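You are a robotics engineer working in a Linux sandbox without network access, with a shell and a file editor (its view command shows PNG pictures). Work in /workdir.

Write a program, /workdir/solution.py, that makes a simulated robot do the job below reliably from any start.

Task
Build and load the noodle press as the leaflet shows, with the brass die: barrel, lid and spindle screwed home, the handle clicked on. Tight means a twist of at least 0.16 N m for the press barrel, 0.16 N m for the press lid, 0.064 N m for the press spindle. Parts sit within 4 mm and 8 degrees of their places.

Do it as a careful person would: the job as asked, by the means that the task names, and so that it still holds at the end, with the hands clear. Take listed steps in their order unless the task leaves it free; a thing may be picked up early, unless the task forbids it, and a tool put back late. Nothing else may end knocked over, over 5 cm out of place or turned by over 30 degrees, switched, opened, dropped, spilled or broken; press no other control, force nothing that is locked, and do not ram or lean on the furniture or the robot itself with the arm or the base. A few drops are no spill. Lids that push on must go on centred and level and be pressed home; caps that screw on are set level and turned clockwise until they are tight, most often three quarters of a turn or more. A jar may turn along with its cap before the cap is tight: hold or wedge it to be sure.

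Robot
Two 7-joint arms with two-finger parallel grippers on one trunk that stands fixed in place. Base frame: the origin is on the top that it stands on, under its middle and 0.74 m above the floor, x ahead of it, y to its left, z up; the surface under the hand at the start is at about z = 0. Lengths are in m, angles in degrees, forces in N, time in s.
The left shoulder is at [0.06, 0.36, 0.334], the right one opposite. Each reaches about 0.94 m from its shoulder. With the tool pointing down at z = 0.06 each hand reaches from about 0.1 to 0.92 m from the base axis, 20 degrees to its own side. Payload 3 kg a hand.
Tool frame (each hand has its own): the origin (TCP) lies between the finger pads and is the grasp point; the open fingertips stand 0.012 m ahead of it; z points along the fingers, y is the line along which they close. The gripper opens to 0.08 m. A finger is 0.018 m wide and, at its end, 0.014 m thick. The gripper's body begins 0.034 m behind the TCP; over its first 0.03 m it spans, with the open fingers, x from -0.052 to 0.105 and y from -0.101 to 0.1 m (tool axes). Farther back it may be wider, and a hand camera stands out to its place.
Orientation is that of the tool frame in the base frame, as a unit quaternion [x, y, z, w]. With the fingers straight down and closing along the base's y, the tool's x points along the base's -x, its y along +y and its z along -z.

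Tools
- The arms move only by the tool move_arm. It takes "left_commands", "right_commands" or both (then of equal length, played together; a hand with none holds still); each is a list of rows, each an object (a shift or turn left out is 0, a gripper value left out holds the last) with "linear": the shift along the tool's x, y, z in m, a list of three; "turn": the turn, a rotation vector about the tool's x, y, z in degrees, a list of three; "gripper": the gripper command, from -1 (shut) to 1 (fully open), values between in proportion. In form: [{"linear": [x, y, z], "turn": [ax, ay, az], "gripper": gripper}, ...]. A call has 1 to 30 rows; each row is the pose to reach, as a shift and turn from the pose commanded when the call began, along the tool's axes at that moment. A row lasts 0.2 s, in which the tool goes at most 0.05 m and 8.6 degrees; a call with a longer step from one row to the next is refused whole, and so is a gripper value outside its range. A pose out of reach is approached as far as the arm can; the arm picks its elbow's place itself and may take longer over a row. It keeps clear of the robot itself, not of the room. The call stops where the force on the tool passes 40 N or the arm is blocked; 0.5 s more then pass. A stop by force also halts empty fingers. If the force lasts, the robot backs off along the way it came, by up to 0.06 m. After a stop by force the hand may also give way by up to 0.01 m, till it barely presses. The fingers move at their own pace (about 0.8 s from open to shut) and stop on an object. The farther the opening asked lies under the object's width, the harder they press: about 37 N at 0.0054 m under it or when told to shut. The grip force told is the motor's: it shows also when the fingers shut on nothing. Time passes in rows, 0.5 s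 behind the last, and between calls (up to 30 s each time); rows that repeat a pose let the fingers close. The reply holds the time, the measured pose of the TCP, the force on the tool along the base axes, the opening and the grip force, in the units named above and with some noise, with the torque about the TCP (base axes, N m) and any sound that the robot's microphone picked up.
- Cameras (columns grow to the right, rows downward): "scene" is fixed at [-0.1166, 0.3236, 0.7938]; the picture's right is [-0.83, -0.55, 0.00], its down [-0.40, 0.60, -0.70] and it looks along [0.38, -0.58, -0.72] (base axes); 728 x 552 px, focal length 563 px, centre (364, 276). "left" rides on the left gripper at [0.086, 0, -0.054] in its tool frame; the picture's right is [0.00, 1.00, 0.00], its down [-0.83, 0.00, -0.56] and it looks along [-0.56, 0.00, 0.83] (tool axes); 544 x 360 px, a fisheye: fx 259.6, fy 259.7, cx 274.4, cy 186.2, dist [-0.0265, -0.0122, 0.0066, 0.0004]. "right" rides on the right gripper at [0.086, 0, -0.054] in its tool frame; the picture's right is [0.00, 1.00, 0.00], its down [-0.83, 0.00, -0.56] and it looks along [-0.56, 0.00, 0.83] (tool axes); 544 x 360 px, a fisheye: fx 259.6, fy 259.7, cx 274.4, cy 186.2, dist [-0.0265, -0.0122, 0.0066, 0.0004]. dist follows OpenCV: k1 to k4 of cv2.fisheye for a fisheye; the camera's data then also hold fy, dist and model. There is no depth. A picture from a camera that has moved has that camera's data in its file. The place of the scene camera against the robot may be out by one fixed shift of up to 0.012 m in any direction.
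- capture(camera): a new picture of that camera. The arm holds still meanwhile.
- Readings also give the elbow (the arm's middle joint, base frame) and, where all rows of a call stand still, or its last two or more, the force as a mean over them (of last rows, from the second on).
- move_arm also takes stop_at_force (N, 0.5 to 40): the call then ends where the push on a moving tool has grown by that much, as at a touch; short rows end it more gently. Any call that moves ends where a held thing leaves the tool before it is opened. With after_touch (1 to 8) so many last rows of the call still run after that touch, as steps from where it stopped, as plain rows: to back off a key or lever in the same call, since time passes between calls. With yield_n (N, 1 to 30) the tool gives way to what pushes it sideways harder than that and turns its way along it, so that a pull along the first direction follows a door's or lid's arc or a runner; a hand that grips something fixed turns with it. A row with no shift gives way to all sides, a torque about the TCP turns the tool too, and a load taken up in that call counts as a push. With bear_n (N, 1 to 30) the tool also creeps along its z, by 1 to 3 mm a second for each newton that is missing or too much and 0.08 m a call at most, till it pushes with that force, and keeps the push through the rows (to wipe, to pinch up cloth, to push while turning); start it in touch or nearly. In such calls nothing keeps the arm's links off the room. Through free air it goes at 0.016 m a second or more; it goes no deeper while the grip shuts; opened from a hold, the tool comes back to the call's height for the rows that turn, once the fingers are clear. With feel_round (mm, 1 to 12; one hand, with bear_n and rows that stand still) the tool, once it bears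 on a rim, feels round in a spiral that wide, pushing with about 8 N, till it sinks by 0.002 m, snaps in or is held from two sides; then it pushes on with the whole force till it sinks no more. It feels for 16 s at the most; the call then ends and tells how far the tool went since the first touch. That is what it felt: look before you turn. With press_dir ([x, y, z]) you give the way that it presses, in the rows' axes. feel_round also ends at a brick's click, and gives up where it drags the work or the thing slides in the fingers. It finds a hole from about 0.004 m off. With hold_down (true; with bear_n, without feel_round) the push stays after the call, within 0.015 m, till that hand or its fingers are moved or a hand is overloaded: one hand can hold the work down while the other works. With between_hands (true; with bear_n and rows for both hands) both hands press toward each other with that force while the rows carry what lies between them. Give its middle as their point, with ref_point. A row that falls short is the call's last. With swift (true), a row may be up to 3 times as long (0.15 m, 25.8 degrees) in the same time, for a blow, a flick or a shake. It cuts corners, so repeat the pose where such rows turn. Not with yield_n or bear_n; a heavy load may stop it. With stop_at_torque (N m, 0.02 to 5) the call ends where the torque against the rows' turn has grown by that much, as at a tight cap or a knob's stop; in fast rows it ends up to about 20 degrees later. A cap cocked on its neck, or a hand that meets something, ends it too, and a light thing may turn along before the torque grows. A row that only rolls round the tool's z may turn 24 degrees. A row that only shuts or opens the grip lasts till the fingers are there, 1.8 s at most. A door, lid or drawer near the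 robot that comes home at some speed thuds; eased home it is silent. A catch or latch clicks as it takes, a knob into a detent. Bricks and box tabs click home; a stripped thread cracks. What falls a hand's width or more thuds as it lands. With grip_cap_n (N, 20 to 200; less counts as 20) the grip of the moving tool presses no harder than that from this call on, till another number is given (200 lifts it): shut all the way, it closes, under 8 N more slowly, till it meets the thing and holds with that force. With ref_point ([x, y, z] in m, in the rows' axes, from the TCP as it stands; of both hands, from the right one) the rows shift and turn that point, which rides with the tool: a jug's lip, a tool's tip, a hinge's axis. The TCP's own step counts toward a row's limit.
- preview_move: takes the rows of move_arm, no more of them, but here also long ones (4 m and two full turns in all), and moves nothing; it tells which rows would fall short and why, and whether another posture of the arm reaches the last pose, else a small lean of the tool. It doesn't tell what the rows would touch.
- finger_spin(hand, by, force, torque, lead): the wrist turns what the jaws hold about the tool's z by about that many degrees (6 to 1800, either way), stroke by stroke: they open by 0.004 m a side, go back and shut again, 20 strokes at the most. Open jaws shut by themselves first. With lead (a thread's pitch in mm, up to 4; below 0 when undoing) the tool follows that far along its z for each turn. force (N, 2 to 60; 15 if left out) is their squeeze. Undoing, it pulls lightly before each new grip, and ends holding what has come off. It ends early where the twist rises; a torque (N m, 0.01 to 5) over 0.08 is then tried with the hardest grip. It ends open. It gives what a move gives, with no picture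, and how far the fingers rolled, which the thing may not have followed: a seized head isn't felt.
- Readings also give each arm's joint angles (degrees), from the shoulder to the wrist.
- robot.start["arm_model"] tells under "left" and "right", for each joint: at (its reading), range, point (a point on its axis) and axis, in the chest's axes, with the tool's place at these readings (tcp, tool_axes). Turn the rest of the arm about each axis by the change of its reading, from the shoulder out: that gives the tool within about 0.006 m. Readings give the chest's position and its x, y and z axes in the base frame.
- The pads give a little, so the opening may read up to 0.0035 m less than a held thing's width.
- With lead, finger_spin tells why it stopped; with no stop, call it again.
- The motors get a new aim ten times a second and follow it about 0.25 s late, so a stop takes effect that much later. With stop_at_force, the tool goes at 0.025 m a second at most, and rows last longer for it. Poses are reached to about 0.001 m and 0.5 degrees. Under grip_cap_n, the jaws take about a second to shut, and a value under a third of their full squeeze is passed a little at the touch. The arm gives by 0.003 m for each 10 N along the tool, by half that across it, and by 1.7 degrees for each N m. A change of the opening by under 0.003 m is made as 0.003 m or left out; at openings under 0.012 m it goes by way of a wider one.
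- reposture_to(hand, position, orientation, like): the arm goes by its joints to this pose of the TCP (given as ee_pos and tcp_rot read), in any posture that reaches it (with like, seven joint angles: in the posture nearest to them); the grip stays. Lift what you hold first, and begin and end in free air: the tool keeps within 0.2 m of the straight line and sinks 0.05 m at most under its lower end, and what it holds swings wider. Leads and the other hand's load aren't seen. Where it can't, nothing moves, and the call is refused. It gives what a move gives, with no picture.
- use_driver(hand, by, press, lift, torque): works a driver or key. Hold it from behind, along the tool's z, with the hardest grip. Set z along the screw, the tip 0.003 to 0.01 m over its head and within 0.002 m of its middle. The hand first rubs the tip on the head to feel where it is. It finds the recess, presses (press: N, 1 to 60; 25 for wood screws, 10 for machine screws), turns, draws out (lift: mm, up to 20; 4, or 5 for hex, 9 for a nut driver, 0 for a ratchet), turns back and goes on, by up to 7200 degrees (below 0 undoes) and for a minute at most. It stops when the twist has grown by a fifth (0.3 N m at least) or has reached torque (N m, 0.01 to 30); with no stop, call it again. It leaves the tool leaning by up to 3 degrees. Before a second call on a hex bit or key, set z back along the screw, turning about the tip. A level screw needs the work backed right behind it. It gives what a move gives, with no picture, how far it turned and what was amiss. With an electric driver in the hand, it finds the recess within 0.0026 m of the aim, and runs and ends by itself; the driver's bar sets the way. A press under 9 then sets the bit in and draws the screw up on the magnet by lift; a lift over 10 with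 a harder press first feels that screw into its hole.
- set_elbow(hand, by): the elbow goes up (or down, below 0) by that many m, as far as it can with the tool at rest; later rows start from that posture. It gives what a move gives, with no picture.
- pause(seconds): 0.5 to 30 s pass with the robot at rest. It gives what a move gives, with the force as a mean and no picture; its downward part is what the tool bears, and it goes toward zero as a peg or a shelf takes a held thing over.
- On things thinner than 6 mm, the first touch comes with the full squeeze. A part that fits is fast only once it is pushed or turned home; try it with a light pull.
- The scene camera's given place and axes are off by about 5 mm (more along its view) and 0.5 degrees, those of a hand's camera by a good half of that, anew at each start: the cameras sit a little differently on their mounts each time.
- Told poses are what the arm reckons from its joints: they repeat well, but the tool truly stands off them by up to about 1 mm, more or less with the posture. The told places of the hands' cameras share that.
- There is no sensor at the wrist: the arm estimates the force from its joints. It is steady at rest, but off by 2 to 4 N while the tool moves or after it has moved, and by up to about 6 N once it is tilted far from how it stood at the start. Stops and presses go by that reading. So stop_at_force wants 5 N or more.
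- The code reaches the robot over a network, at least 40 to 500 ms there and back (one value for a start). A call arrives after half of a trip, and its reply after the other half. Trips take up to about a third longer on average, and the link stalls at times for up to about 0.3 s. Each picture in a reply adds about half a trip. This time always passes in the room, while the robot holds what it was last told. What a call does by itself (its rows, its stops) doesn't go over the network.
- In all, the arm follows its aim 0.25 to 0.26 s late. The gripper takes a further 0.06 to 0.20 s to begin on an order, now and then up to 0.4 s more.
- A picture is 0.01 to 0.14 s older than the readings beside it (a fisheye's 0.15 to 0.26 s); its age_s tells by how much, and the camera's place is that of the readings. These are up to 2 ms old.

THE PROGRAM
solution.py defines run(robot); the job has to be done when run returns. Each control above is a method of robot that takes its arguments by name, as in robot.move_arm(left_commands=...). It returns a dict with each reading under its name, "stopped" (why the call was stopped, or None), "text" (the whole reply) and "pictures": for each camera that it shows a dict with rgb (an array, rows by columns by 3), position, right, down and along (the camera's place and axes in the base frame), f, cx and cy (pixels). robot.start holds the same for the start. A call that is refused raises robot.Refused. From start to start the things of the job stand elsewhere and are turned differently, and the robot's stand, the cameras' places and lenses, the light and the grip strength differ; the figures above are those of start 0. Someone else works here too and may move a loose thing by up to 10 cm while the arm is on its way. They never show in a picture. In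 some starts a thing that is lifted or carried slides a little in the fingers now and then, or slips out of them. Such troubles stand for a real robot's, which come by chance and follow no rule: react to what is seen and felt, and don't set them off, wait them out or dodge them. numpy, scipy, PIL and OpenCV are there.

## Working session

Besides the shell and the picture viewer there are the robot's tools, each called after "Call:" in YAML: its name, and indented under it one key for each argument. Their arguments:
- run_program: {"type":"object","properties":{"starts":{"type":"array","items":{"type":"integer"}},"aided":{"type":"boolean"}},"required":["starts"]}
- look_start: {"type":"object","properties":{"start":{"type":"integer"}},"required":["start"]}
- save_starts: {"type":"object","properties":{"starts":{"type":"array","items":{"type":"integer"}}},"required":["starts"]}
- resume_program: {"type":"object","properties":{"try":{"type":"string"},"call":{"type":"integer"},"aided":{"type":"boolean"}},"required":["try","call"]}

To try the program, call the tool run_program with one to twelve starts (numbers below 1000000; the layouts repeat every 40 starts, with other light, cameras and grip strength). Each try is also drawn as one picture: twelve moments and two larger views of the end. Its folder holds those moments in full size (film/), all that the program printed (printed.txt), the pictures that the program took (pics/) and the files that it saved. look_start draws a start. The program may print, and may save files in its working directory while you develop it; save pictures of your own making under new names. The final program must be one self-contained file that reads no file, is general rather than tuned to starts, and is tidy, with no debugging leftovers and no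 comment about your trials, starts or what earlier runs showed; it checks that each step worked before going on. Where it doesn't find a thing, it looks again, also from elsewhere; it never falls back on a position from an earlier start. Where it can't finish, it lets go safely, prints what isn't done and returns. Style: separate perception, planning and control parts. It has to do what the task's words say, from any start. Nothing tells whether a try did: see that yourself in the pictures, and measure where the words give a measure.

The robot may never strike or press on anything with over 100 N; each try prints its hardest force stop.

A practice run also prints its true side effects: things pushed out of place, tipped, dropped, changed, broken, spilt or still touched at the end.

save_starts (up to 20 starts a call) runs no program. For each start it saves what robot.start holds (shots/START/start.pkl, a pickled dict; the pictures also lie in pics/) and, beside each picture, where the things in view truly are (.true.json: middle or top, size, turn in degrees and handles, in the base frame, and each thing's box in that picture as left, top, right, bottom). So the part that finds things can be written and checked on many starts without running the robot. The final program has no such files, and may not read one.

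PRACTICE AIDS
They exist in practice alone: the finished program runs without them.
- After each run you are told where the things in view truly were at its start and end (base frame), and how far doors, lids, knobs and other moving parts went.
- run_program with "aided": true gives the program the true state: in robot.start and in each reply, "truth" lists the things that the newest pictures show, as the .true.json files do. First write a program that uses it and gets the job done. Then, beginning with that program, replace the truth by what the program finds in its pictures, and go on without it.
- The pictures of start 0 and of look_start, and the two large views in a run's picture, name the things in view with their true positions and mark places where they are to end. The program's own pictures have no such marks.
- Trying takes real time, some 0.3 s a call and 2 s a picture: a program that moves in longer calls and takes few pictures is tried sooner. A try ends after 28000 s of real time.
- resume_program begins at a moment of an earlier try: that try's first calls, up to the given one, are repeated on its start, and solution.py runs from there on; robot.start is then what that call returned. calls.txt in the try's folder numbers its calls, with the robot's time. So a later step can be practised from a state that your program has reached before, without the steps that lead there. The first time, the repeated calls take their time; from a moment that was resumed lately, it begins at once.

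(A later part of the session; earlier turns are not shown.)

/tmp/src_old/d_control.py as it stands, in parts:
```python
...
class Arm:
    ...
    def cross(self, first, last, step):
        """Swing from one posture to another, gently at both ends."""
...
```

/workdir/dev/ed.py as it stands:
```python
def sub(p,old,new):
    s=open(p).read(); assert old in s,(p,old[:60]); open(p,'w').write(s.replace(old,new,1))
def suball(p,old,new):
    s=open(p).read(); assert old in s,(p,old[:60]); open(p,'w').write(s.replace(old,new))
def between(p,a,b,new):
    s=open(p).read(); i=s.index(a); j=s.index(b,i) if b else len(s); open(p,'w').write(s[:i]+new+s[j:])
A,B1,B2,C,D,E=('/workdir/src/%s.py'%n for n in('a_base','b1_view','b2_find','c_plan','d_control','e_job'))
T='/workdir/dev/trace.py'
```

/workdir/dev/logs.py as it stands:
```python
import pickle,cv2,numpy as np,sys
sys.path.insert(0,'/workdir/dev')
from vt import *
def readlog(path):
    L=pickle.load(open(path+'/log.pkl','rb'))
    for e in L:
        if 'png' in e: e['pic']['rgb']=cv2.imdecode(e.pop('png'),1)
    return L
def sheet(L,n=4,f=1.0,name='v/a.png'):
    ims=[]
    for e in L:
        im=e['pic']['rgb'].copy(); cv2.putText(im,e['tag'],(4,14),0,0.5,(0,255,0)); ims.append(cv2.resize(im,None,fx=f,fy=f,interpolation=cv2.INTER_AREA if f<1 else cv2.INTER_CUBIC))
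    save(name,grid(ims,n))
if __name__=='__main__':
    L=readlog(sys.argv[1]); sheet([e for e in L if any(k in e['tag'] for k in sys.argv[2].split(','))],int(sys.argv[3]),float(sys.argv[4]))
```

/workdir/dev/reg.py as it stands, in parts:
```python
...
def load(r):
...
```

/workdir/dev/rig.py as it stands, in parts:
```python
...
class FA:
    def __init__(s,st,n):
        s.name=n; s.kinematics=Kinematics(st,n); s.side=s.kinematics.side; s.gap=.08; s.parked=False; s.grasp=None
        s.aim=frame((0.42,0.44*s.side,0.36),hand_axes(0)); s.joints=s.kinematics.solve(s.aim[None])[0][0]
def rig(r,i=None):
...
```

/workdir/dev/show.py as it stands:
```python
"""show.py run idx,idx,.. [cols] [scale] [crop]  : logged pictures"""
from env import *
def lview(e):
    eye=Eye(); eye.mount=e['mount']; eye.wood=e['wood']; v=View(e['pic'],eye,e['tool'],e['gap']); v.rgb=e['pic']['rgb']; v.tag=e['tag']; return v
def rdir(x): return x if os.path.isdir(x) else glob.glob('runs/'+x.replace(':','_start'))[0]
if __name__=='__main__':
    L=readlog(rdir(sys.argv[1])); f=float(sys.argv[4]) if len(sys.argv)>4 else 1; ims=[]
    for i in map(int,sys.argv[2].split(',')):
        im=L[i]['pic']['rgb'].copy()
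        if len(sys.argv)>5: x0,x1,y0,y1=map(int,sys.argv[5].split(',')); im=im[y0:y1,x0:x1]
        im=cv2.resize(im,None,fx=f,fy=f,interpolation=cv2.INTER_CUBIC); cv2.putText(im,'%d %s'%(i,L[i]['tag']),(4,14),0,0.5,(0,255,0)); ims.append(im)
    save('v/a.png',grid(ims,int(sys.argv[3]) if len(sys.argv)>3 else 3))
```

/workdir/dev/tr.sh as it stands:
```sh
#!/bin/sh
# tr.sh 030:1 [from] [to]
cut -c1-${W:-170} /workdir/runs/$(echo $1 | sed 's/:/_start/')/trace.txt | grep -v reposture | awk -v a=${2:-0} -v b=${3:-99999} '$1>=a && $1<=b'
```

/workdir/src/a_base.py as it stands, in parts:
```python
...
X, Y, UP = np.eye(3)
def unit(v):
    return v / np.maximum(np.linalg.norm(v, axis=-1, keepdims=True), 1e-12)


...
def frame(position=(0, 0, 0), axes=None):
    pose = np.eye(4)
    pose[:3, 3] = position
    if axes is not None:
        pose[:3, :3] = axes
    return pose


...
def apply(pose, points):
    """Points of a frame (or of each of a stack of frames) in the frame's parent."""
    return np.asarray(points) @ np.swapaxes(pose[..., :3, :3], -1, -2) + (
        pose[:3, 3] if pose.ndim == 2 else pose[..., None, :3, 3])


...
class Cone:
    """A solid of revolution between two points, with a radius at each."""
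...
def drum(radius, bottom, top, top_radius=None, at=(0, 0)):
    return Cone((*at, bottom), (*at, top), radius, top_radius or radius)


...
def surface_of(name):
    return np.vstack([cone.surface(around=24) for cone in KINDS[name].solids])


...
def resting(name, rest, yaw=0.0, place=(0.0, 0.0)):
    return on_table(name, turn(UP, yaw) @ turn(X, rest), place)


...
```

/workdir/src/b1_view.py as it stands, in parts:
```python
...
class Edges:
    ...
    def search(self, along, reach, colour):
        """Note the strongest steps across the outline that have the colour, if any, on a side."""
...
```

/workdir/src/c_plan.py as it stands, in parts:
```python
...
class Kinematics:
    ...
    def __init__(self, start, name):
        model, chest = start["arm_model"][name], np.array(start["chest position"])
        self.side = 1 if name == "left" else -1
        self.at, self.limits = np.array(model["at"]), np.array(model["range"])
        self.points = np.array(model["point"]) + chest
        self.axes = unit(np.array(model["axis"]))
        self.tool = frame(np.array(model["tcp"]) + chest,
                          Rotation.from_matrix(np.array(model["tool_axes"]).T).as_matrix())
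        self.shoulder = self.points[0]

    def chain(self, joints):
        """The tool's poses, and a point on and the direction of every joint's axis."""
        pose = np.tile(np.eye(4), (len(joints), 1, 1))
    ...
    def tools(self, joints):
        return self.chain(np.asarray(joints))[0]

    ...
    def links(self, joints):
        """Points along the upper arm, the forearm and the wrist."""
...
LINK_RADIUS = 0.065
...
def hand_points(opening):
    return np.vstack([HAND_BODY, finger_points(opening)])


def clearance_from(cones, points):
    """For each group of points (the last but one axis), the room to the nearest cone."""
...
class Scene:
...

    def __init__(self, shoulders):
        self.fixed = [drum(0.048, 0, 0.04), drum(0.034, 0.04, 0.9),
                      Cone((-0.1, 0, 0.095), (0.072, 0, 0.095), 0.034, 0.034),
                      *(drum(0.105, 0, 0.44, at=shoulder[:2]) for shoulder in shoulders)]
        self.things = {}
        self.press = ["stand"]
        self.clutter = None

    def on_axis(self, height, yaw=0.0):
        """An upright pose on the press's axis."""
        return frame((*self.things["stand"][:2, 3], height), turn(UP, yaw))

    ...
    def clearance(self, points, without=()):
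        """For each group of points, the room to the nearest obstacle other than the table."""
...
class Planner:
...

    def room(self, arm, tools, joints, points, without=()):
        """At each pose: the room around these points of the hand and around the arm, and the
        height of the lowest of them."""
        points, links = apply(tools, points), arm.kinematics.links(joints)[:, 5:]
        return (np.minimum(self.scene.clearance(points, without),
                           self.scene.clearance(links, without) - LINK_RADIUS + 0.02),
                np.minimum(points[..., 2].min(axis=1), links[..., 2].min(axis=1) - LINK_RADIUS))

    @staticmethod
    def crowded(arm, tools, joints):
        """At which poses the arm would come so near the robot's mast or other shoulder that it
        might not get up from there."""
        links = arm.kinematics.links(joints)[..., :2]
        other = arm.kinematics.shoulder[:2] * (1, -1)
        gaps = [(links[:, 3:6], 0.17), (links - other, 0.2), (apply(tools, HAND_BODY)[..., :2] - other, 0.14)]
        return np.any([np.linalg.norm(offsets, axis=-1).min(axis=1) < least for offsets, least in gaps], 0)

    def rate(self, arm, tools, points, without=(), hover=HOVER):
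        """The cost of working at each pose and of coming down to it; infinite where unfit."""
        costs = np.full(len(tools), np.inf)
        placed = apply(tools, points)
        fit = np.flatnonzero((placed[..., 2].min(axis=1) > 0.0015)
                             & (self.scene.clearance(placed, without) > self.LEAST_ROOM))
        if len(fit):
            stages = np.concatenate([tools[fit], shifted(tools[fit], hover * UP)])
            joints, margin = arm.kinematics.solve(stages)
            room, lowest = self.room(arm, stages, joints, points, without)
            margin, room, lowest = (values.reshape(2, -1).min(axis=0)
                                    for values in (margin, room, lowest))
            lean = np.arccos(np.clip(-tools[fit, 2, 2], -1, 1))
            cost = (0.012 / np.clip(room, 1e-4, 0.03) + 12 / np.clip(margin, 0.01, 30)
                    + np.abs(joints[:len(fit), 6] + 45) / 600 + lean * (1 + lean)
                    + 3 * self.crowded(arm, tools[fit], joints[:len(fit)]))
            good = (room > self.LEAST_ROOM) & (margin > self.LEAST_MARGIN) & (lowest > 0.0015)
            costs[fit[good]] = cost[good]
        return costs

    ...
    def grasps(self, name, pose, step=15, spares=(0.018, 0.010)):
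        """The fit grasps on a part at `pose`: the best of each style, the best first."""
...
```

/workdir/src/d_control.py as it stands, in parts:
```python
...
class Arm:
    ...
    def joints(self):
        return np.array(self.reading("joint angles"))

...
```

View /workdir/v/a.png

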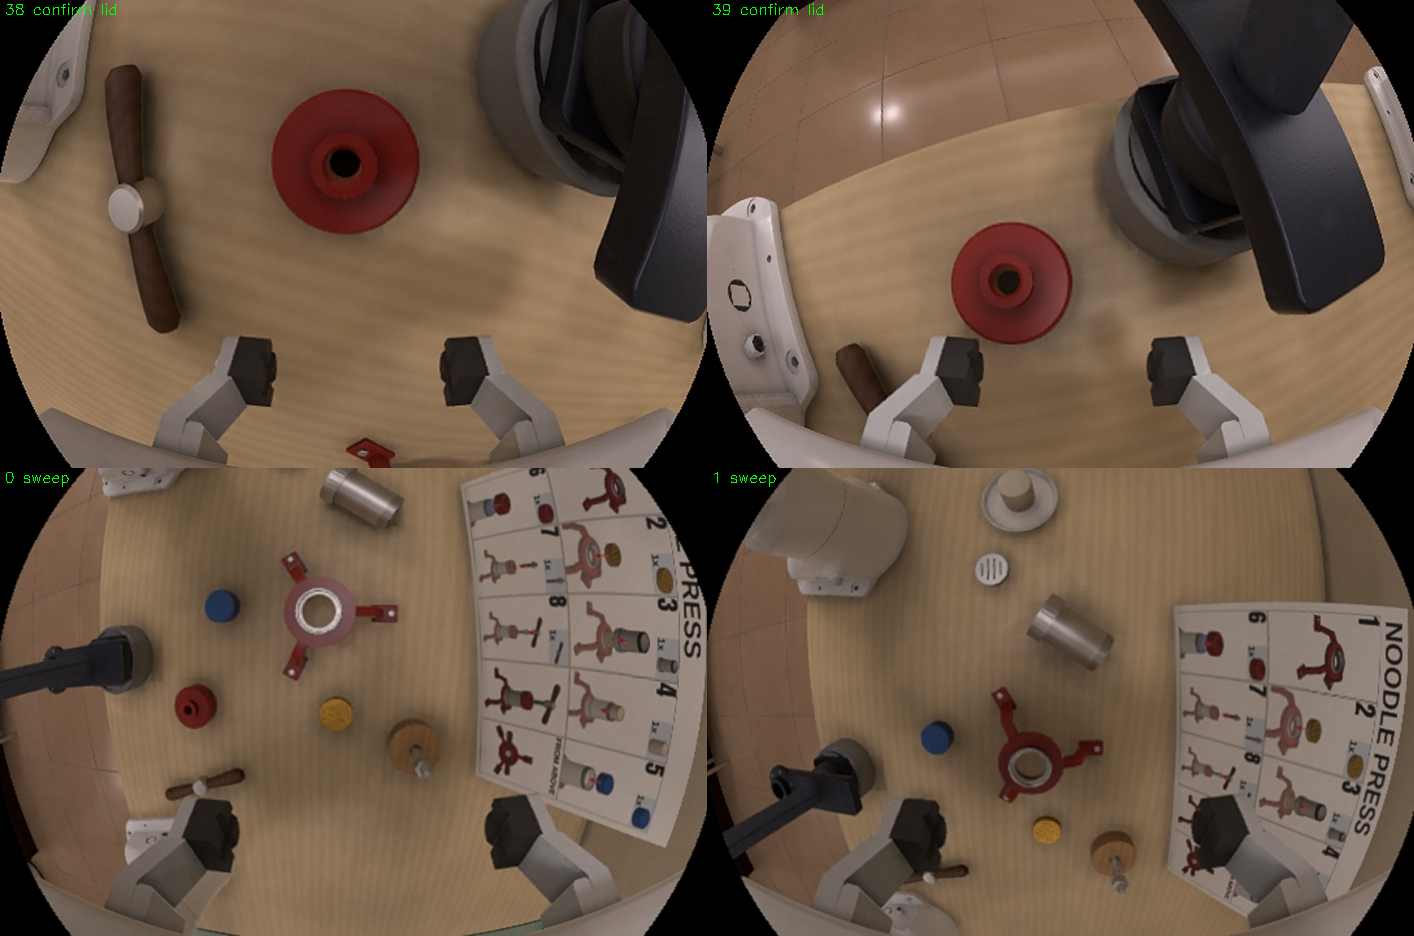

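```bash
cd /workdir; cat > dev/r4.py <<'E'
import sys; sys.argv=sys.argv[:1]
from rig import *
import re
from scipy.optimize import minimize
D=pickle.load(open('runs/043_start11/prev.pkl','rb'))
sc,P=rig('041:11'); arm=P.arms[1]; K=arm.kinematics
T=[];Q=[];Yv=[];W=[]
for d in D:
    m=re.search(r'\(row (\d+): ([^;]*); short by ([\d.]+) m and ([\d.]+) deg',d['text'])
    n=int(m[1])-1 if m else 30
    for i in range(max(n-6,0),n,2)[::-1] if m else (29,25,20):
        i=min(i+1,n-1) if m else i
        T.append(d['way'][i]);Q.append(d['qs'][i]);Yv.append(1);W.append('')
    if m and 'meet' in m[2] and float(m[4])<12: T.append(d['way'][n]);Q.append(d['qs'][n]);Yv.append(-1);W.append(m[2][-4:]+' %s %s'%(m[3],m[4]))
T,Q,Yv=map(np.array,(T,Q,Yv)); H=apply(T,hand_points(.06)); Lk=K.links(Q)
_,JP,JA=K.chain(Q)
names='x0 x1 rm xp zp0 zp1 rp rf hf r1 h1 r2 r3 l3 rw rfo relb'.split()
p0=np.array([0,-.15,.025,.035,.08,.11,.035,.045,.045,.1,.16,.085,.085,.1,.06,.06,.06])
def parts(p):
    x0,x1,rm,xp,zp0,zp1,rp,rf,hf,r1,h1,r2,r3,l3,rw,rfo,relb=p
    mast=[Cone((x0,0,.06),(x1,0,.9),rm,rm),drum(rp,zp0,zp1,at=(xp,0)),drum(rp,zp0,zp1,at=(xp-.06,0)),drum(rf,0,hf)]
    own=[drum(r1,0,h1,at=(.06,-.36)),drum(r2,0,.4,at=(.06,-.36))]
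    oth=[drum(r1,0,h1,at=(.06,.36)),drum(r2,0,.4,at=(.06,.36)),Cone((.06,.36-l3,.334),(.06,.5,.334),r3,r3)]
    f={}
    for nm,cs in(('mast',mast),('own',own),('oth',oth)):
        for j,c in enumerate(cs):
            f['hand-%s%d'%(nm,j)]=c.clearance(H).min(1)
            l=c.clearance(Lk[:,3:]); f['wrist-%s%d'%(nm,j)]=l[:,4:].min(1)-rw
            if nm!='own': f['fore-%s%d'%(nm,j)]=l[:,1:4].min(1)-rfo; f['elb-%s%d'%(nm,j)]=l[:,0]-relb
    return f
def room(p): return np.min(list(parts(p).values()),0)
def res(p): 
    r=room(p); return np.append(np.where(Yv>0,np.maximum(-r-.001,0)*.6,np.maximum(r+.002,0)),.03*(p-p0))
p=least_squares(res,p0,loss='soft_l1',f_scale=.005,diff_step=None,x_scale=.01,max_nfev=30).x
print(dict(zip(names,p.round(3).tolist())))
r=room(p); f=parts(p); keys=list(f); which=np.argmin(list(f.values()),0)
print('fail',np.percentile(r[Yv<0],[0,10,50,75,90,97,100]).round(3),'ok',np.percentile(r[Yv>0],[0,1,3,10]).round(3))
for i in np.argsort(-r*(Yv<0))[:14]: print('F %.3f'%r[i],keys[which[i]],T[i][:3,3].round(2),Q[i].round(0),W[i])
for i in np.argsort(r*(Yv>0))[:8]: print('ok %.3f'%r[i],keys[which[i]],T[i][:3,3].round(2),Q[i].round(0))
import collections; print(collections.Counter(keys[w] for w in which[Yv<0]))
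E
time python3 dev/r4.py
```

```text
{'x0': 0.03, 'x1': -0.151, 'rm': 0.01, 'xp': 0.002, 'zp0': 0.08, 'zp1': 0.107, 'rp': 0.03, 'rf': 0.058, 'hf': 0.049, 'r1': 0.102, 'h1': 0.154, 'r2': 0.069, 'r3': 0.06, 'l3': 0.132, 'rw': 0.05, 'rfo': 0.024, 'relb': 0.06}
fail [-0.038 -0.018 -0.006 -0.003  0.002  0.012  0.101] ok [-0.021 -0.008 -0.005  0.001]
F 0.101 hand-own0 [ 0.29 -0.43  0.04] [ -13.    7.    0.  166.  -32.   33. -163.] body 0.0 5.0
F 0.028 wrist-mast0 [0.04 0.09 0.2 ] [ 92.  -5.   0. 146.  -0.  39.  87.] body 0.008 0.0
F 0.025 hand-mast0 [0.13 0.06 0.2 ] [ 89.   0.   0. 139. -27.  59. -36.] body 0.008 3.0
F 0.022 hand-oth0 [0.23 0.29 0.11] [  76.   45.    1.   82.   -7.   68. -110.]  arm 0.004 2.0
F 0.021 wrist-oth2 [0.25 0.25 0.15] [ 77.  36.   1.  93. -21.  68. -17.]  arm 0.009 3.0
F 0.018 hand-mast0 [ 0.14 -0.04  0.27] [ 93.  -7.   0. 138. -28.  94. -23.] body 0.007 3.0
F 0.013 hand-mast0 [0.11 0.08 0.24] [ 95.  -2.   1. 136. -36.  67. -26.] body 0.006 3.0
F 0.013 wrist-oth2 [0.27 0.31 0.12] [ 76.  38.   0.  98. -37.  40. -66.]  arm 0.008 3.0
F 0.013 hand-mast3 [0.06 0.09 0.05] [ 91.  22.   0. 136.  -9.  34. -10.] body 0.012 2.0
F 0.013 wrist-oth2 [0.24 0.2  0.13] [ 76.  30.   1. 106. -24.  60. -14.]  arm 0.006 2.0
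F 0.012 wrist-oth2 [0.14 0.08 0.12] [ 83.  16.   0. 130. -14.  57. -13.]  arm 0.004 1.0
F 0.011 hand-oth2 [0.14 0.29 0.39] [  70.   15.    0.  101.   62.   71. -105.]  arm 0.01 3.0
F 0.011 wrist-oth2 [0.27 0.22 0.18] [ 78.  34.   1.  94. -31.  77. -28.]  arm 0.008 4.0
F 0.011 hand-mast0 [0.13 0.04 0.19] [ 92.   5.   0. 135. -28.  72. -24.] body 0.007 3.0
ok -0.021 wrist-mast0 [ 0.05 -0.09  0.27] [101. -22.   0. 149. -11.  88. -11.]
ok -0.019 wrist-mast0 [ 0.12 -0.09  0.06] [ 89.  13.   0. 154. -33.  53.   3.]
ok -0.019 wrist-oth2 [0.14 0.21 0.12] [  81.   22.    0.  123.   -0.   35. -110.]
ok -0.018 wrist-oth2 [0.12 0.2  0.13] [  81.   23.    1.  118.    9.   48. -103.]
ok -0.018 wrist-oth2 [0.07 0.15 0.11] [ 84.  24.   0. 120.  21.  58.  26.]
ok -0.017 wrist-mast0 [ 0.11 -0.04  0.11] [ 92.   2.   0. 155. -34.  53. -12.]
ok -0.015 wrist-mast1 [ 0.13 -0.19  0.02] [ 87.  25.   0. 154. -25.  60.   0.]
ok -0.014 hand-oth2 [0.09 0.15 0.3 ] [  78.   -3.    0.  129.   35.   60. -110.]
Counter({'hand-oth0': 73, 'hand-oth2': 62, 'wrist-oth2': 54, 'hand-mast0': 45, 'hand-own0': 28, 'wrist-mast0': 26, 'hand-mast1': 24, 'hand-mast3': 20, 'hand-oth1': 11, 'wrist-oth0': 2, 'wrist-oth1': 1, 'wrist-mast1': 1})
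real	1m32.359s
user	1m10.773s
sys	0m23.678s
```

```bash
cd /workdir; cp -r src src_041; cat > /tmp/e1.py <<'E'
exec(open('/workdir/dev/ed.py').read())
between(C,'    def __init__(self, shoulders):','    def on_axis','''    def __init__(self, shoulders):
        self.fixed = [drum(0.052, 0, 0.045), Cone((0.012, 0, 0.04), (-0.15, 0, 0.9), 0.036, 0.036),
                      Cone((-0.1, 0, 0.095), (0.072, 0, 0.095), 0.034, 0.034)]
        for x, y, _ in shoulders:
            self.fixed += [drum(0.107, 0, 0.16, at=(x, y)), drum(0.08, 0.16, 0.42, at=(x, y))]
        self.things = {}
        self.press = ["stand"]
        self.clutter = None

''')
between(C,'    def room(self, arm, tools','    def rate(self','''    def room(self, arm, tools, joints, points, without=()):
        """At each pose: the room around these points of the hand and around the arm, and the
        height of the lowest of them."""
        points, links = apply(tools, points), arm.kinematics.links(joints)[:, 5:]
        hand, rest = (np.minimum(self.scene.clearance(each, without),
                                 clearance_from([arm.kinematics.other_shoulder], each))
                      for each in (points, links))
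        return (np.minimum(hand, rest - LINK_RADIUS + 0.02),
                np.minimum(points[..., 2].min(axis=1), links[..., 2].min(axis=1) - LINK_RADIUS))

''')
sub(C,''' + lean * (1 + lean)
                    + 3 * self.crowded(arm, tools[fit], joints[:len(fit)]))''',''' + lean * (1 + lean))''')
sub(C,'''        self.shoulder = self.points[0]
''','''        self.shoulder = self.points[0]
        across = self.shoulder * (1, -1, 1)
        self.other_shoulder = Cone(tuple(across - 0.148 * Y), tuple(across + 0.148 * Y), 0.08, 0.08)
''')
E
python3 /tmp/e1.py; cat > dev/r5.py <<'E'
from rig import *
class Bare:
    def clearance(s,p): return np.full(p.shape[:-1],.2)
    def bare(s,p): return np.ones(len(p),bool)
sc,P=rig('041:11'); sc.clutter=Bare(); sc.things={'stand':frame((.36,0.05,0))}; sc.press=['stand']
name=sys.argv[1]; rest=float(sys.argv[2]); yaw=float(sys.argv[3])
ys=np.arange(-.44,.01,.03)
print('     '+''.join('%7.2f'%y for y in ys))
for x in np.arange(.27,-.01,-.03):
    s='%.2f '%x
    for y in ys:
        pose=resting(name,rest,yaw,(x,y)); sc.things[name]=pose
        if clearance_from(sc.fixed,apply(pose,surface_of(name))[None])[0]<0: s+='      .'; continue
        g=P.grasps(name,pose)
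        s+='%7s'%('%s%.1f'%(g[0].arm.name[0],g[0].cost) if g else 'XX')
    print(s,flush=True)
E
python3 dev/r5.py die 0 0; python3 dev/r5.py lid 0 0; python3 dev/r5.py barrel 92.7 30
```

```text
       -0.44  -0.41  -0.38  -0.35  -0.32  -0.29  -0.26  -0.23  -0.20  -0.17  -0.14  -0.11  -0.08  -0.05  -0.02   0.01
0.27    r2.5   l2.2   l1.7   l1.5   l1.5   l1.5   l1.5   l1.5   l1.5   l1.5   l1.5   l1.5   l1.5   l1.7   r1.8   r2.0
0.24    r2.9   l2.5   l1.9   l1.8   l1.6   l1.5   l1.5   l1.5   l1.5   l1.5   l1.5   l1.5   l1.5   l1.5   r1.6   r1.6
0.21    r3.0   r3.5   l2.9   l2.7   l2.5   l2.2   l1.7   l1.5   l1.5   l1.5   l1.5   l1.5   l1.5   l1.5   l1.5   l1.5
0.18    r6.4     XX      .      .      .   l3.6   l2.5   l1.9   l1.8   l1.7   l1.5   l1.5   l1.5   l1.5   r1.5   l1.5
0.15       .      .      .      .      .      .   l5.7   l2.4   l1.8   l1.8   l1.5   l1.5   l1.5   l1.6   r1.5   r1.6
0.12       .      .      .      .      .      .      .   l3.4   l2.0   l1.8   l1.5   l1.5   l1.6   l2.2   l2.6   r2.6
0.09       .      .      .      .      .      .      .     XX   l2.2   l2.0   l1.6   l1.6   l2.2   l4.4     XX     XX
0.06       .      .      .      .      .      .      .     XX   l2.4   l2.1   l1.9   l2.1   l2.8     XX      .      .
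0.03       .      .      .      .      .      .      .     XX   l2.7   l2.5   l2.5   l3.5   l4.4      .      .      .
0.00       .      .      .      .      .      .      .     XX   r3.3   r3.7   r4.2     XX     XX      .      .      .
       -0.44  -0.41  -0.38  -0.35  -0.32  -0.29  -0.26  -0.23  -0.20  -0.17  -0.14  -0.11  -0.08  -0.05  -0.02   0.01
0.27    r2.5   l2.2   l1.7   l1.5   l1.5   l1.5   l1.5   l1.5   l1.5   l1.5   l1.5   l1.5   l1.5   l1.7   r1.8   r1.9
0.24    r2.9   l2.5   l1.9   l1.8   l1.6   l1.5   l1.5   l1.5   l1.5   l1.5   l1.5   l1.5   l1.5   l1.5   r1.6   r1.6
0.21    r3.1   r3.5   l2.9   l2.7   l2.5   l2.2   l1.7   l1.5   l1.5   l1.5   l1.5   l1.5   l1.5   l1.5   l1.5   l1.5
0.18    r6.4      .      .      .      .   l3.6   l2.5   l1.9   l1.8   l1.7   l1.5   l1.5   l1.5   l1.5   r1.5   l1.5
0.15       .      .      .      .      .      .      .   l2.4   l1.8   l1.8   l1.5   l1.5   l1.5   l1.6   r1.5   r1.6
0.12       .      .      .      .      .      .      .   l3.4   l2.0   l1.8   l1.5   l1.5   l1.6   l2.2   l2.6   r2.6
0.09       .      .      .      .      .      .      .      .   l2.2   l2.0   l1.6   l1.6   l2.2   l4.6     XX     XX
0.06       .      .      .      .      .      .      .      .   l2.4   l2.1   l1.8   l2.1   l2.9      .      .      .
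0.03       .      .      .      .      .      .      .      .   l2.7   l2.5   l2.4   l3.4   l5.9      .      .      .
0.00       .      .      .      .      .      .      .     XX   r3.3   r3.7   r4.2     XX      .      .      .      .
       -0.44  -0.41  -0.38  -0.35  -0.32  -0.29  -0.26  -0.23  -0.20  -0.17  -0.14  -0.11  -0.08  -0.05  -0.02   0.01
0.27    r2.4   l2.4   l2.1   l1.8   l1.8   l1.8   l1.6   l1.6   l1.6   l1.6   l1.6   l1.6   l1.5   r2.1   l6.2     XX
0.24    r2.8   r2.9   r3.0   r3.2   r3.8   r4.2   r4.4   l2.1   l1.6   l1.6   l1.6   l1.6   l1.6   l2.2   l3.6     XX
0.21    r2.9      .      .   r4.4     XX     XX     XX     XX   l2.4   l1.6   l1.6   l1.6   l1.6   r1.6   r1.6   r1.8
0.18       .      .      .      .      .     XX     XX     XX     XX   l1.8   l1.6   l1.6   l1.6   l1.6   r1.5   r1.6
0.15       .      .      .      .      .      .      .     XX     XX   l2.3   l1.7   l1.6   l1.7   l1.7   l1.7   l2.0
0.12       .      .      .      .      .      .      .      .     XX   l2.3   l1.7   l1.7   l1.7   l1.9   l1.9   l2.9
0.09       .      .      .      .      .      .      .      .     XX   l2.1   l1.6   l1.6   l1.7      .      .     XX
0.06       .      .      .      .      .      .      .      .     XX   l2.1   l2.0   l1.7   l2.1      .      .      .
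0.03       .      .      .      .      .      .      .      .     XX   l2.3   l2.1   l4.0      .      .      .      .
0.00       .      .      .      .      .      .      .      .     XX   l4.1   l4.0     XX      .      .      .      .
```

```bash
cd /workdir; awk '$1>=270 && $1<=450' runs/041_start10/trace.txt | cut -c1-220 | grep -E "reposture|spin"; grep -n -B6 -A3 finger_spin runs/041_start10/calls.txt | cut -c1-170 | head -30; python3 - <<'E'
import pickle,glob,numpy as np
for r in sorted(glob.glob('runs/041_*')):
    L=pickle.load(open(r+'/log.pkl','rb'))
    print(r[-7:],[(e['tag'][8:11],e['arm'][0],e['joints'].round().astype(int)[[1,2,3,6]].tolist()) for e in L if e['tag'] in('at_home barrel','at_home lid','at_home spindle')])
E
```

```text
 347.3    finger_spin the arm has no room for the strokes  369.0
 347.3   spin left False [310.5, 141.2, 141.0]
 376.9    finger_spin the arm has no room for the strokes  2.0
 376.9   spin left False [310.5, 141.2, 140.8]
 389.3    reposture left [0.32, 0.16, 0.3] from [118.0, -86.0, -59.0, 152.0, -60.0, 101.0, -209.0] to [37.0, -40.0, 0.0, 160.0, 0.0, 60.0, -73.0] got [37.0, -40.0, -0.0, 160.0, -0.0, 60.0, -73.0] 4.2s
 445.3    finger_spin the twist at the wrist rose to the torque asked for  341.0
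 445.3   spin left True [309.8, 140.6, 137.2]
153-153 291.4 s move_arm
154-154 292.9 s move_arm
155-155 295.6 s move_arm
156-156 297.1 s move_arm
157-157 298.6 s move_arm
158-158 300.1 s move_arm
159:159 347.3 s finger_spin
160:160 376.9 s finger_spin
161-161 378.2 s move_arm
162-162 379.4 s move_arm
163-163 381.1 s move_arm
--
174-174 400.7 s move_arm
175-175 401.8 s move_arm
176-176 403.3 s move_arm
177-177 406.2 s move_arm
178-178 407.7 s move_arm
179-179 409.2 s move_arm
180:180 445.3 s finger_spin
181-181 447.2 s move_arm
182-182 447.5 s capture
183-183 448.3 s preview_move
--
290-290 654.3 s move_arm
291-291 655.9 s move_arm
292-292 657.0 s move_arm
293-293 658.5 s move_arm
294-294 661.5 s move_arm
295-295 663.0 s move_arm
296:296 721.5 s finger_spin
start10 [('bar', 'l', [-24, -20, 167, -88]), ('lid', 'r', [15, 45, 124, -76]), ('spi', 'l', [-41, -25, 158, -143])]
start11 [('bar', 'l', [-11, 32, 154, -15])]
start12 [('bar', 'r', [17, 62, 132, -66]), ('lid', 'r', [6, 32, 131, -23]), ('spi', 'r', [-3, 33, 127, 3])]
_start2 [('bar', 'l', [15, 28, 125, -61]), ('lid', 'l', [18, 55, 124, -45]), ('spi', 'l', [5, 51, 119, -83])]
_start4 [('bar', 'r', [-30, 81, 147, 49]), ('lid', 'r', [-10, 23, 149, -98]), ('spi', 'l', [-16, 16, 141, -88])]
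_start5 [('bar', 'l', [10, 6, 130, 66]), ('lid', 'l', [9, 41, 129, -54]), ('spi', 'l', [-1, 33, 124, -92])]
_start6 [('bar', 'r', [-21, 29, 163, -38]), ('lid', 'l', [9, 44, 130, -53]), ('spi', 'l', [-1, 34, 125, -94])]
_start8 [('bar', 'l', [23, 47, 120, -44]), ('lid', 'l', [32, 68, 118, -149]), ('spi', 'l', [10, 44, 115, -84])]
```

```bash
cd /workdir; W=150 dev/tr.sh 041:5 | sed -n '/FIT die/,/FIT barrel/p'; for s in 2 4 6 8 10 11; do W=150 dev/tr.sh 041:$s | sed -n '/FIT die/,/FIT barrel/p' | grep -E "feel|on_press" | cut -c8-110 | tail -3; done; python3 dev/show.py 041:5 $(W=150 dev/tr.sh 041:5 | sed -n '/FIT die/,/FIT barrel/p' | grep -E "slide|on_press" | awk '{print $3}' | tail -3 | paste -sd,) 3 1.5 140,400,110,330
```

```text
 141.0 FIT die
 141.0  plan die left press lean 15->15 open 0.062 cost 2.2 cpu 0.4
 148.7  see 18 die 0.82 True err [-0.9, -1.9, 0.0] tilt 0/0
 159.8  gripped 19 0.58/1.00 moved [-1.4, 0.0, 0.4] 0.0 deg err [-2.9, -2.1, 0.0] tilt 0/0 gap 0.0431 
 166.7  slide 20 0.58 [-1.2, 0.0, 0.8] 0.6 deg err [0.3, -4.0, -0.9] tilt 0/0 (before err [0.3, -2.6, -0.4] tilt 0/0)
 172.1   feel True to 0.0816 at [310.4, -110.4, 90.1] part z 0.0700 [0.5, -0.8, 0.6]
 189.8   feel True to 0.0900 at [309.7, -110.6, 98.0]  [0.7, -0.8, 2.4]
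 192.9  on_press 21 0.47/0.98 moved [0.0, -0.0, 0.7] 0.0 deg err [-0.8, -3.1, -2.7] tilt 0/10 gap 0.0561 
 192.9 FIT barrel
  feel True to 0.0785 at [261.5, -159.4, 88.2] part z 0.0707 [-0.4, 1.0, 0.9]
  feel False to 0.0900 at [262.0, -160.7, 93.2]  [-2.0, 3.2, 8.1]
 on_press 21 0.72/0.95 moved [0.0, -0.0, -1.2] 0.0 deg err [1.6, -0.2, 1.2] tilt 0/0 gap 0.0562 
  feel True to 0.0791 at [310.4, -10.9, 85.0] part z 0.0669 [-1.9, -0.1, 1.6]
  feel False to 0.0900 at [310.4, -11.2, 93.0]  [-2.8, 2.3, 9.3]
 on_press 25 0.66/0.98 moved [0.0, 0.0, -1.1] 0.0 deg err [0.4, -0.7, 1.1] tilt 0/0 gap 0.0560 
  feel True to 0.0795 at [310.3, -109.4, 88.8] part z 0.0703 [-0.7, -1.8, 3.8]
  feel True to 0.0900 at [311.5, -109.0, 93.1]  [0.2, -1.4, 2.1]
 on_press 21 0.59/0.93 moved [0.0, -0.0, -0.4] 0.0 deg err [0.8, 0.2, 0.4] tilt 0/0 gap 0.0562 
  feel True to 0.0792 at [310.0, -159.3, 85.5] part z 0.0673 [-0.3, 1.9, 2.3]
  feel False to 0.0900 at [309.1, -159.6, 92.8]  [-1.7, 3.4, 9.0]
 on_press 21 0.77/0.98 moved [0.0, -0.0, -1.4] 0.0 deg err [-1.2, 1.0, 1.4] tilt 0/0 gap 0.0562 
  feel True to 0.0790 at [309.6, 140.8, 86.7] part z 0.0687 [0.4, 0.4, -1.4]
  feel True to 0.0900 at [308.9, 140.0, 92.9]  [-2.5, 1.5, 0.7]
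 on_press 21 0.73/0.99 moved [0.0, 0.0, -1.0] 0.0 deg err [-1.3, 0.3, 1.0] tilt 0/0 gap 0.0558 
  feel True to 0.0792 at [310.7, 41.0, 85.2] part z 0.0670 [-0.9, -0.9, 1.0]
  feel True to 0.0900 at [311.2, 41.4, 93.7]  [0.3, 1.0, 3.8]
 on_press 21 0.76/0.96 moved [0.0, -0.0, -1.0] 0.0 deg err [1.1, 0.9, 1.0] tilt 0/0 gap 0.0561 
```

View /workdir/v/a.png

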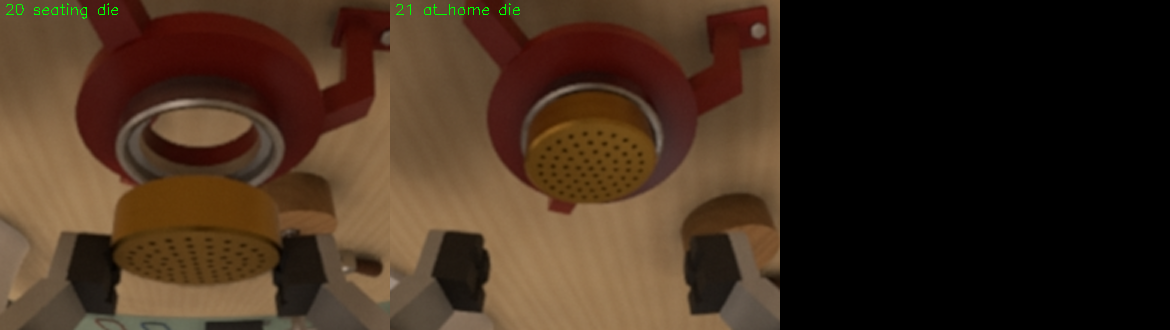

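```bash
cd /workdir; cat > dev/r6.py <<'E'
"""in-hand errors along the tool's level x and y (mm), per part: after confirm, after gripped, at first seating"""
from env import *
import re,collections
rows=collections.defaultdict(list)
for r in sorted(sum((glob.glob('runs/%s_*'%a) for a in sys.argv[1:]),[])):
    L=pickle.load(open(r+'/log.pkl','rb')); last=None; name=None
    for line in open(r+'/trace.txt'):
        w=line.split()
        if w[1]=='FIT': name=w[2]
        e=[np.array(eval(x)) for x in re.findall(r'err (\[[^\]]*\])',line)]
        if w[1]=='press': st=np.array(eval(re.findall(r'\[[^\]]*\]',line)[0])); serr=st-np.round(st,-1)
        if not e: continue
        def loc(v,i):
            t=L[i]['tool']; y=unit(t[:3,1]*(1,1,0)); return np.array([v@np.cross(y,-UP),v@y])
        if w[1]=='see': see=e[0]
        if w[1]=='gripped': i=int(w[2]); cur=[*loc(see,i),*loc(e[0],i)]; first=True; mv=eval(re.search(r'moved (\[[^\]]*\])',line)[1])[0]; lean=np.degrees(np.arcsin(L[i]['tool'][2,0]))
        if w[1]=='slide' and first:
            i=int(w[2]); first=False; sl=eval(re.search(r'(\[[^\]]*\])',line)[1])[0]
            rows[name].append([*cur,*loc(e[1]-serr,i),*loc(e[0]-serr,i),mv,sl,lean,*serr[:2]])
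print('        see x,y | gripped x,y | at press before slide x,y | after slide x,y | moved, slide, lean, stand err')
for n,v in rows.items():
    v=np.array(v); print(n,len(v),'\n mean',v.mean(0).round(1),'\n std ',v.std(0).round(1))
    if n in('die','piston','lid'): print(v[:,[0,2,4,6,5,8,9,10]].round(1).T)
E
python3 dev/r6.py 032 041
```

```text
        see x,y | gripped x,y | at press before slide x,y | after slide x,y | moved, slide, lean, stand err
die 12 
 mean [-0.6  0.1 -1.2  0.2 -0.4  0.5 -0.7  0.5 -0.8 -0.3 -1.7  0.1  0.1] 
 std  [ 1.   0.8  1.3  0.5  0.9  1.   1.1  1.   0.4  0.4 15.3  1.   0.7]
[[ -1.2  -0.2  -0.5  -2.1   1.   -0.6  -1.2   1.5  -1.4  -1.7  -0.8   0.4]
 [ -1.6  -1.1  -1.4  -2.2   0.4  -1.1  -2.7   0.7  -1.1  -3.6  -1.5   0.8]
 [  0.3  -0.1   0.2  -2.1   0.7  -0.1  -1.9  -0.   -1.   -1.5  -0.    0.5]
 [ -0.7   0.    0.1  -2.5   0.5   0.2  -2.3   0.   -1.   -2.9  -0.5   0.2]
 [ -0.5   1.1   0.   -0.9   1.1   0.9   1.3  -1.5   0.2   1.1   1.5   1.8]
 [ -1.1  -0.9  -0.8  -0.2  -0.6  -0.9  -1.4  -0.8  -0.4  -1.4  -0.7  -0.4]
 [ -0.8   0.   -0.2  -1.1  -0.2   0.3  -0.2   0.1  -0.   -1.2  -0.4  -0.3]
 [-35.3   0.   15.1  30.   -0.2   0.3 -15.1   0.3   0.  -15.2  -0.1  -0. ]]
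barrel 12 
 mean [-2.   0.1 -1.9  0.1  0.8 -0.   0.4  0.  -0.1 -0.2 13.8  0.1  0.1] 
 std  [ 0.9  1.   1.3  0.4  2.   0.7  1.2  0.7  1.1  0.6 19.8  1.   0.7]
piston 12 
 mean [-0.4 -0.1 -0.8 -0.1 -0.4  0.  -0.1  0.  -0.4  0.3 10.   0.1  0.1] 
 std  [ 0.9  0.8  0.9  0.4  1.1  1.2  1.2  1.2  0.4  0.3 12.7  1.   0.7]
[[-0.4 -0.  -0.5 -1.1  0.   0.3 -1.6  1.2  0.   0.6 -0.8 -2.4]
 [-0.2 -1.  -1.1 -0.5 -0.7  0.5 -1.6  0.5 -1.3 -0.3 -0.8 -2.9]
 [ 0.4 -1.4  0.1 -1.1 -0.9  0.9 -2.8  0.9  0.3 -0.3 -1.1 -0. ]
 [ 0.6 -0.9  0.9 -1.  -0.6  1.6 -2.8  1.3  0.8 -0.  -1.1  0.5]
 [-0.7  1.4 -0.9 -0.1  1.3  1.4  1.1 -2.2 -0.4 -1.5  1.5 -0.6]
 [ 0.2 -0.6 -0.6  0.2 -0.7  0.1 -0.  -0.8 -0.8 -0.9  0.  -0.4]
 [-0.   0.4  0.5 -0.3  0.4  0.9 -0.1  0.3  0.6  0.4  0.3  0.8]
 [29.8  0.1 -0.1 30.   0.2 14.9 29.7  0.1  0.3 -0.1  0.1 15.5]]
lid 11 
 mean [-0.  -0.4 -0.3  0.2  0.2 -0.   0.6 -0.  -0.2  0.4  8.2  0.  -0. ] 
 std  [ 1.   0.8  1.2  0.2  1.2  0.9  1.4  0.9  0.3  0.4 18.5  1.   0.6]
[[ -0.1  -1.3  -0.5  -0.    0.1  -0.4  -1.4   0.1  -0.6   1.7   2. ]
 [ -0.1  -1.3  -0.9  -1.4   0.3  -1.1  -1.7  -0.6   0.1   1.5   2.4]
 [  0.1  -0.6   0.4  -1.3   1.1   1.3  -2.4   0.1   1.3   1.4   1.2]
 [  0.1  -0.7   0.7  -0.7   1.6   1.3  -2.4   0.3   2.2   2.3   1.8]
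 [ -0.8  -1.   -0.8   0.3  -1.4   0.4   1.4   0.    1.1  -0.5   1. ]
 [ -0.2  -0.   -0.4  -0.8   0.2   0.1  -0.3  -0.2  -0.1  -0.2  -0.1]
 [ -0.   -0.1   0.3   0.6   0.7  -0.   -0.2   0.3   1.1   1.    0.6]
 [ 44.9  30.1   0.2  -0.2  -0.   15.   30.2   0.1  -0.1 -15.1 -14.8]]
spindle 11 
 mean [-0.3 -0.2 -1.5  0.3 -1.   0.1 -1.6  0.1 -1.2 -0.9 -0.1  0.  -0. ] 
 std  [1.  0.9 0.9 0.3 1.6 0.8 1.9 0.8 0.5 0.8 0.1 1.  0.6]
handle 11 
 mean [-0.2 -0.  -1.3  0.1 -0.6  0.1 -0.3  0.1 -1.1  0.3  4.   0.  -0. ] 
 std  [1.1 0.8 1.2 0.4 0.9 0.9 0.9 0.9 0.5 0.3 9.2 1.  0.6]
```

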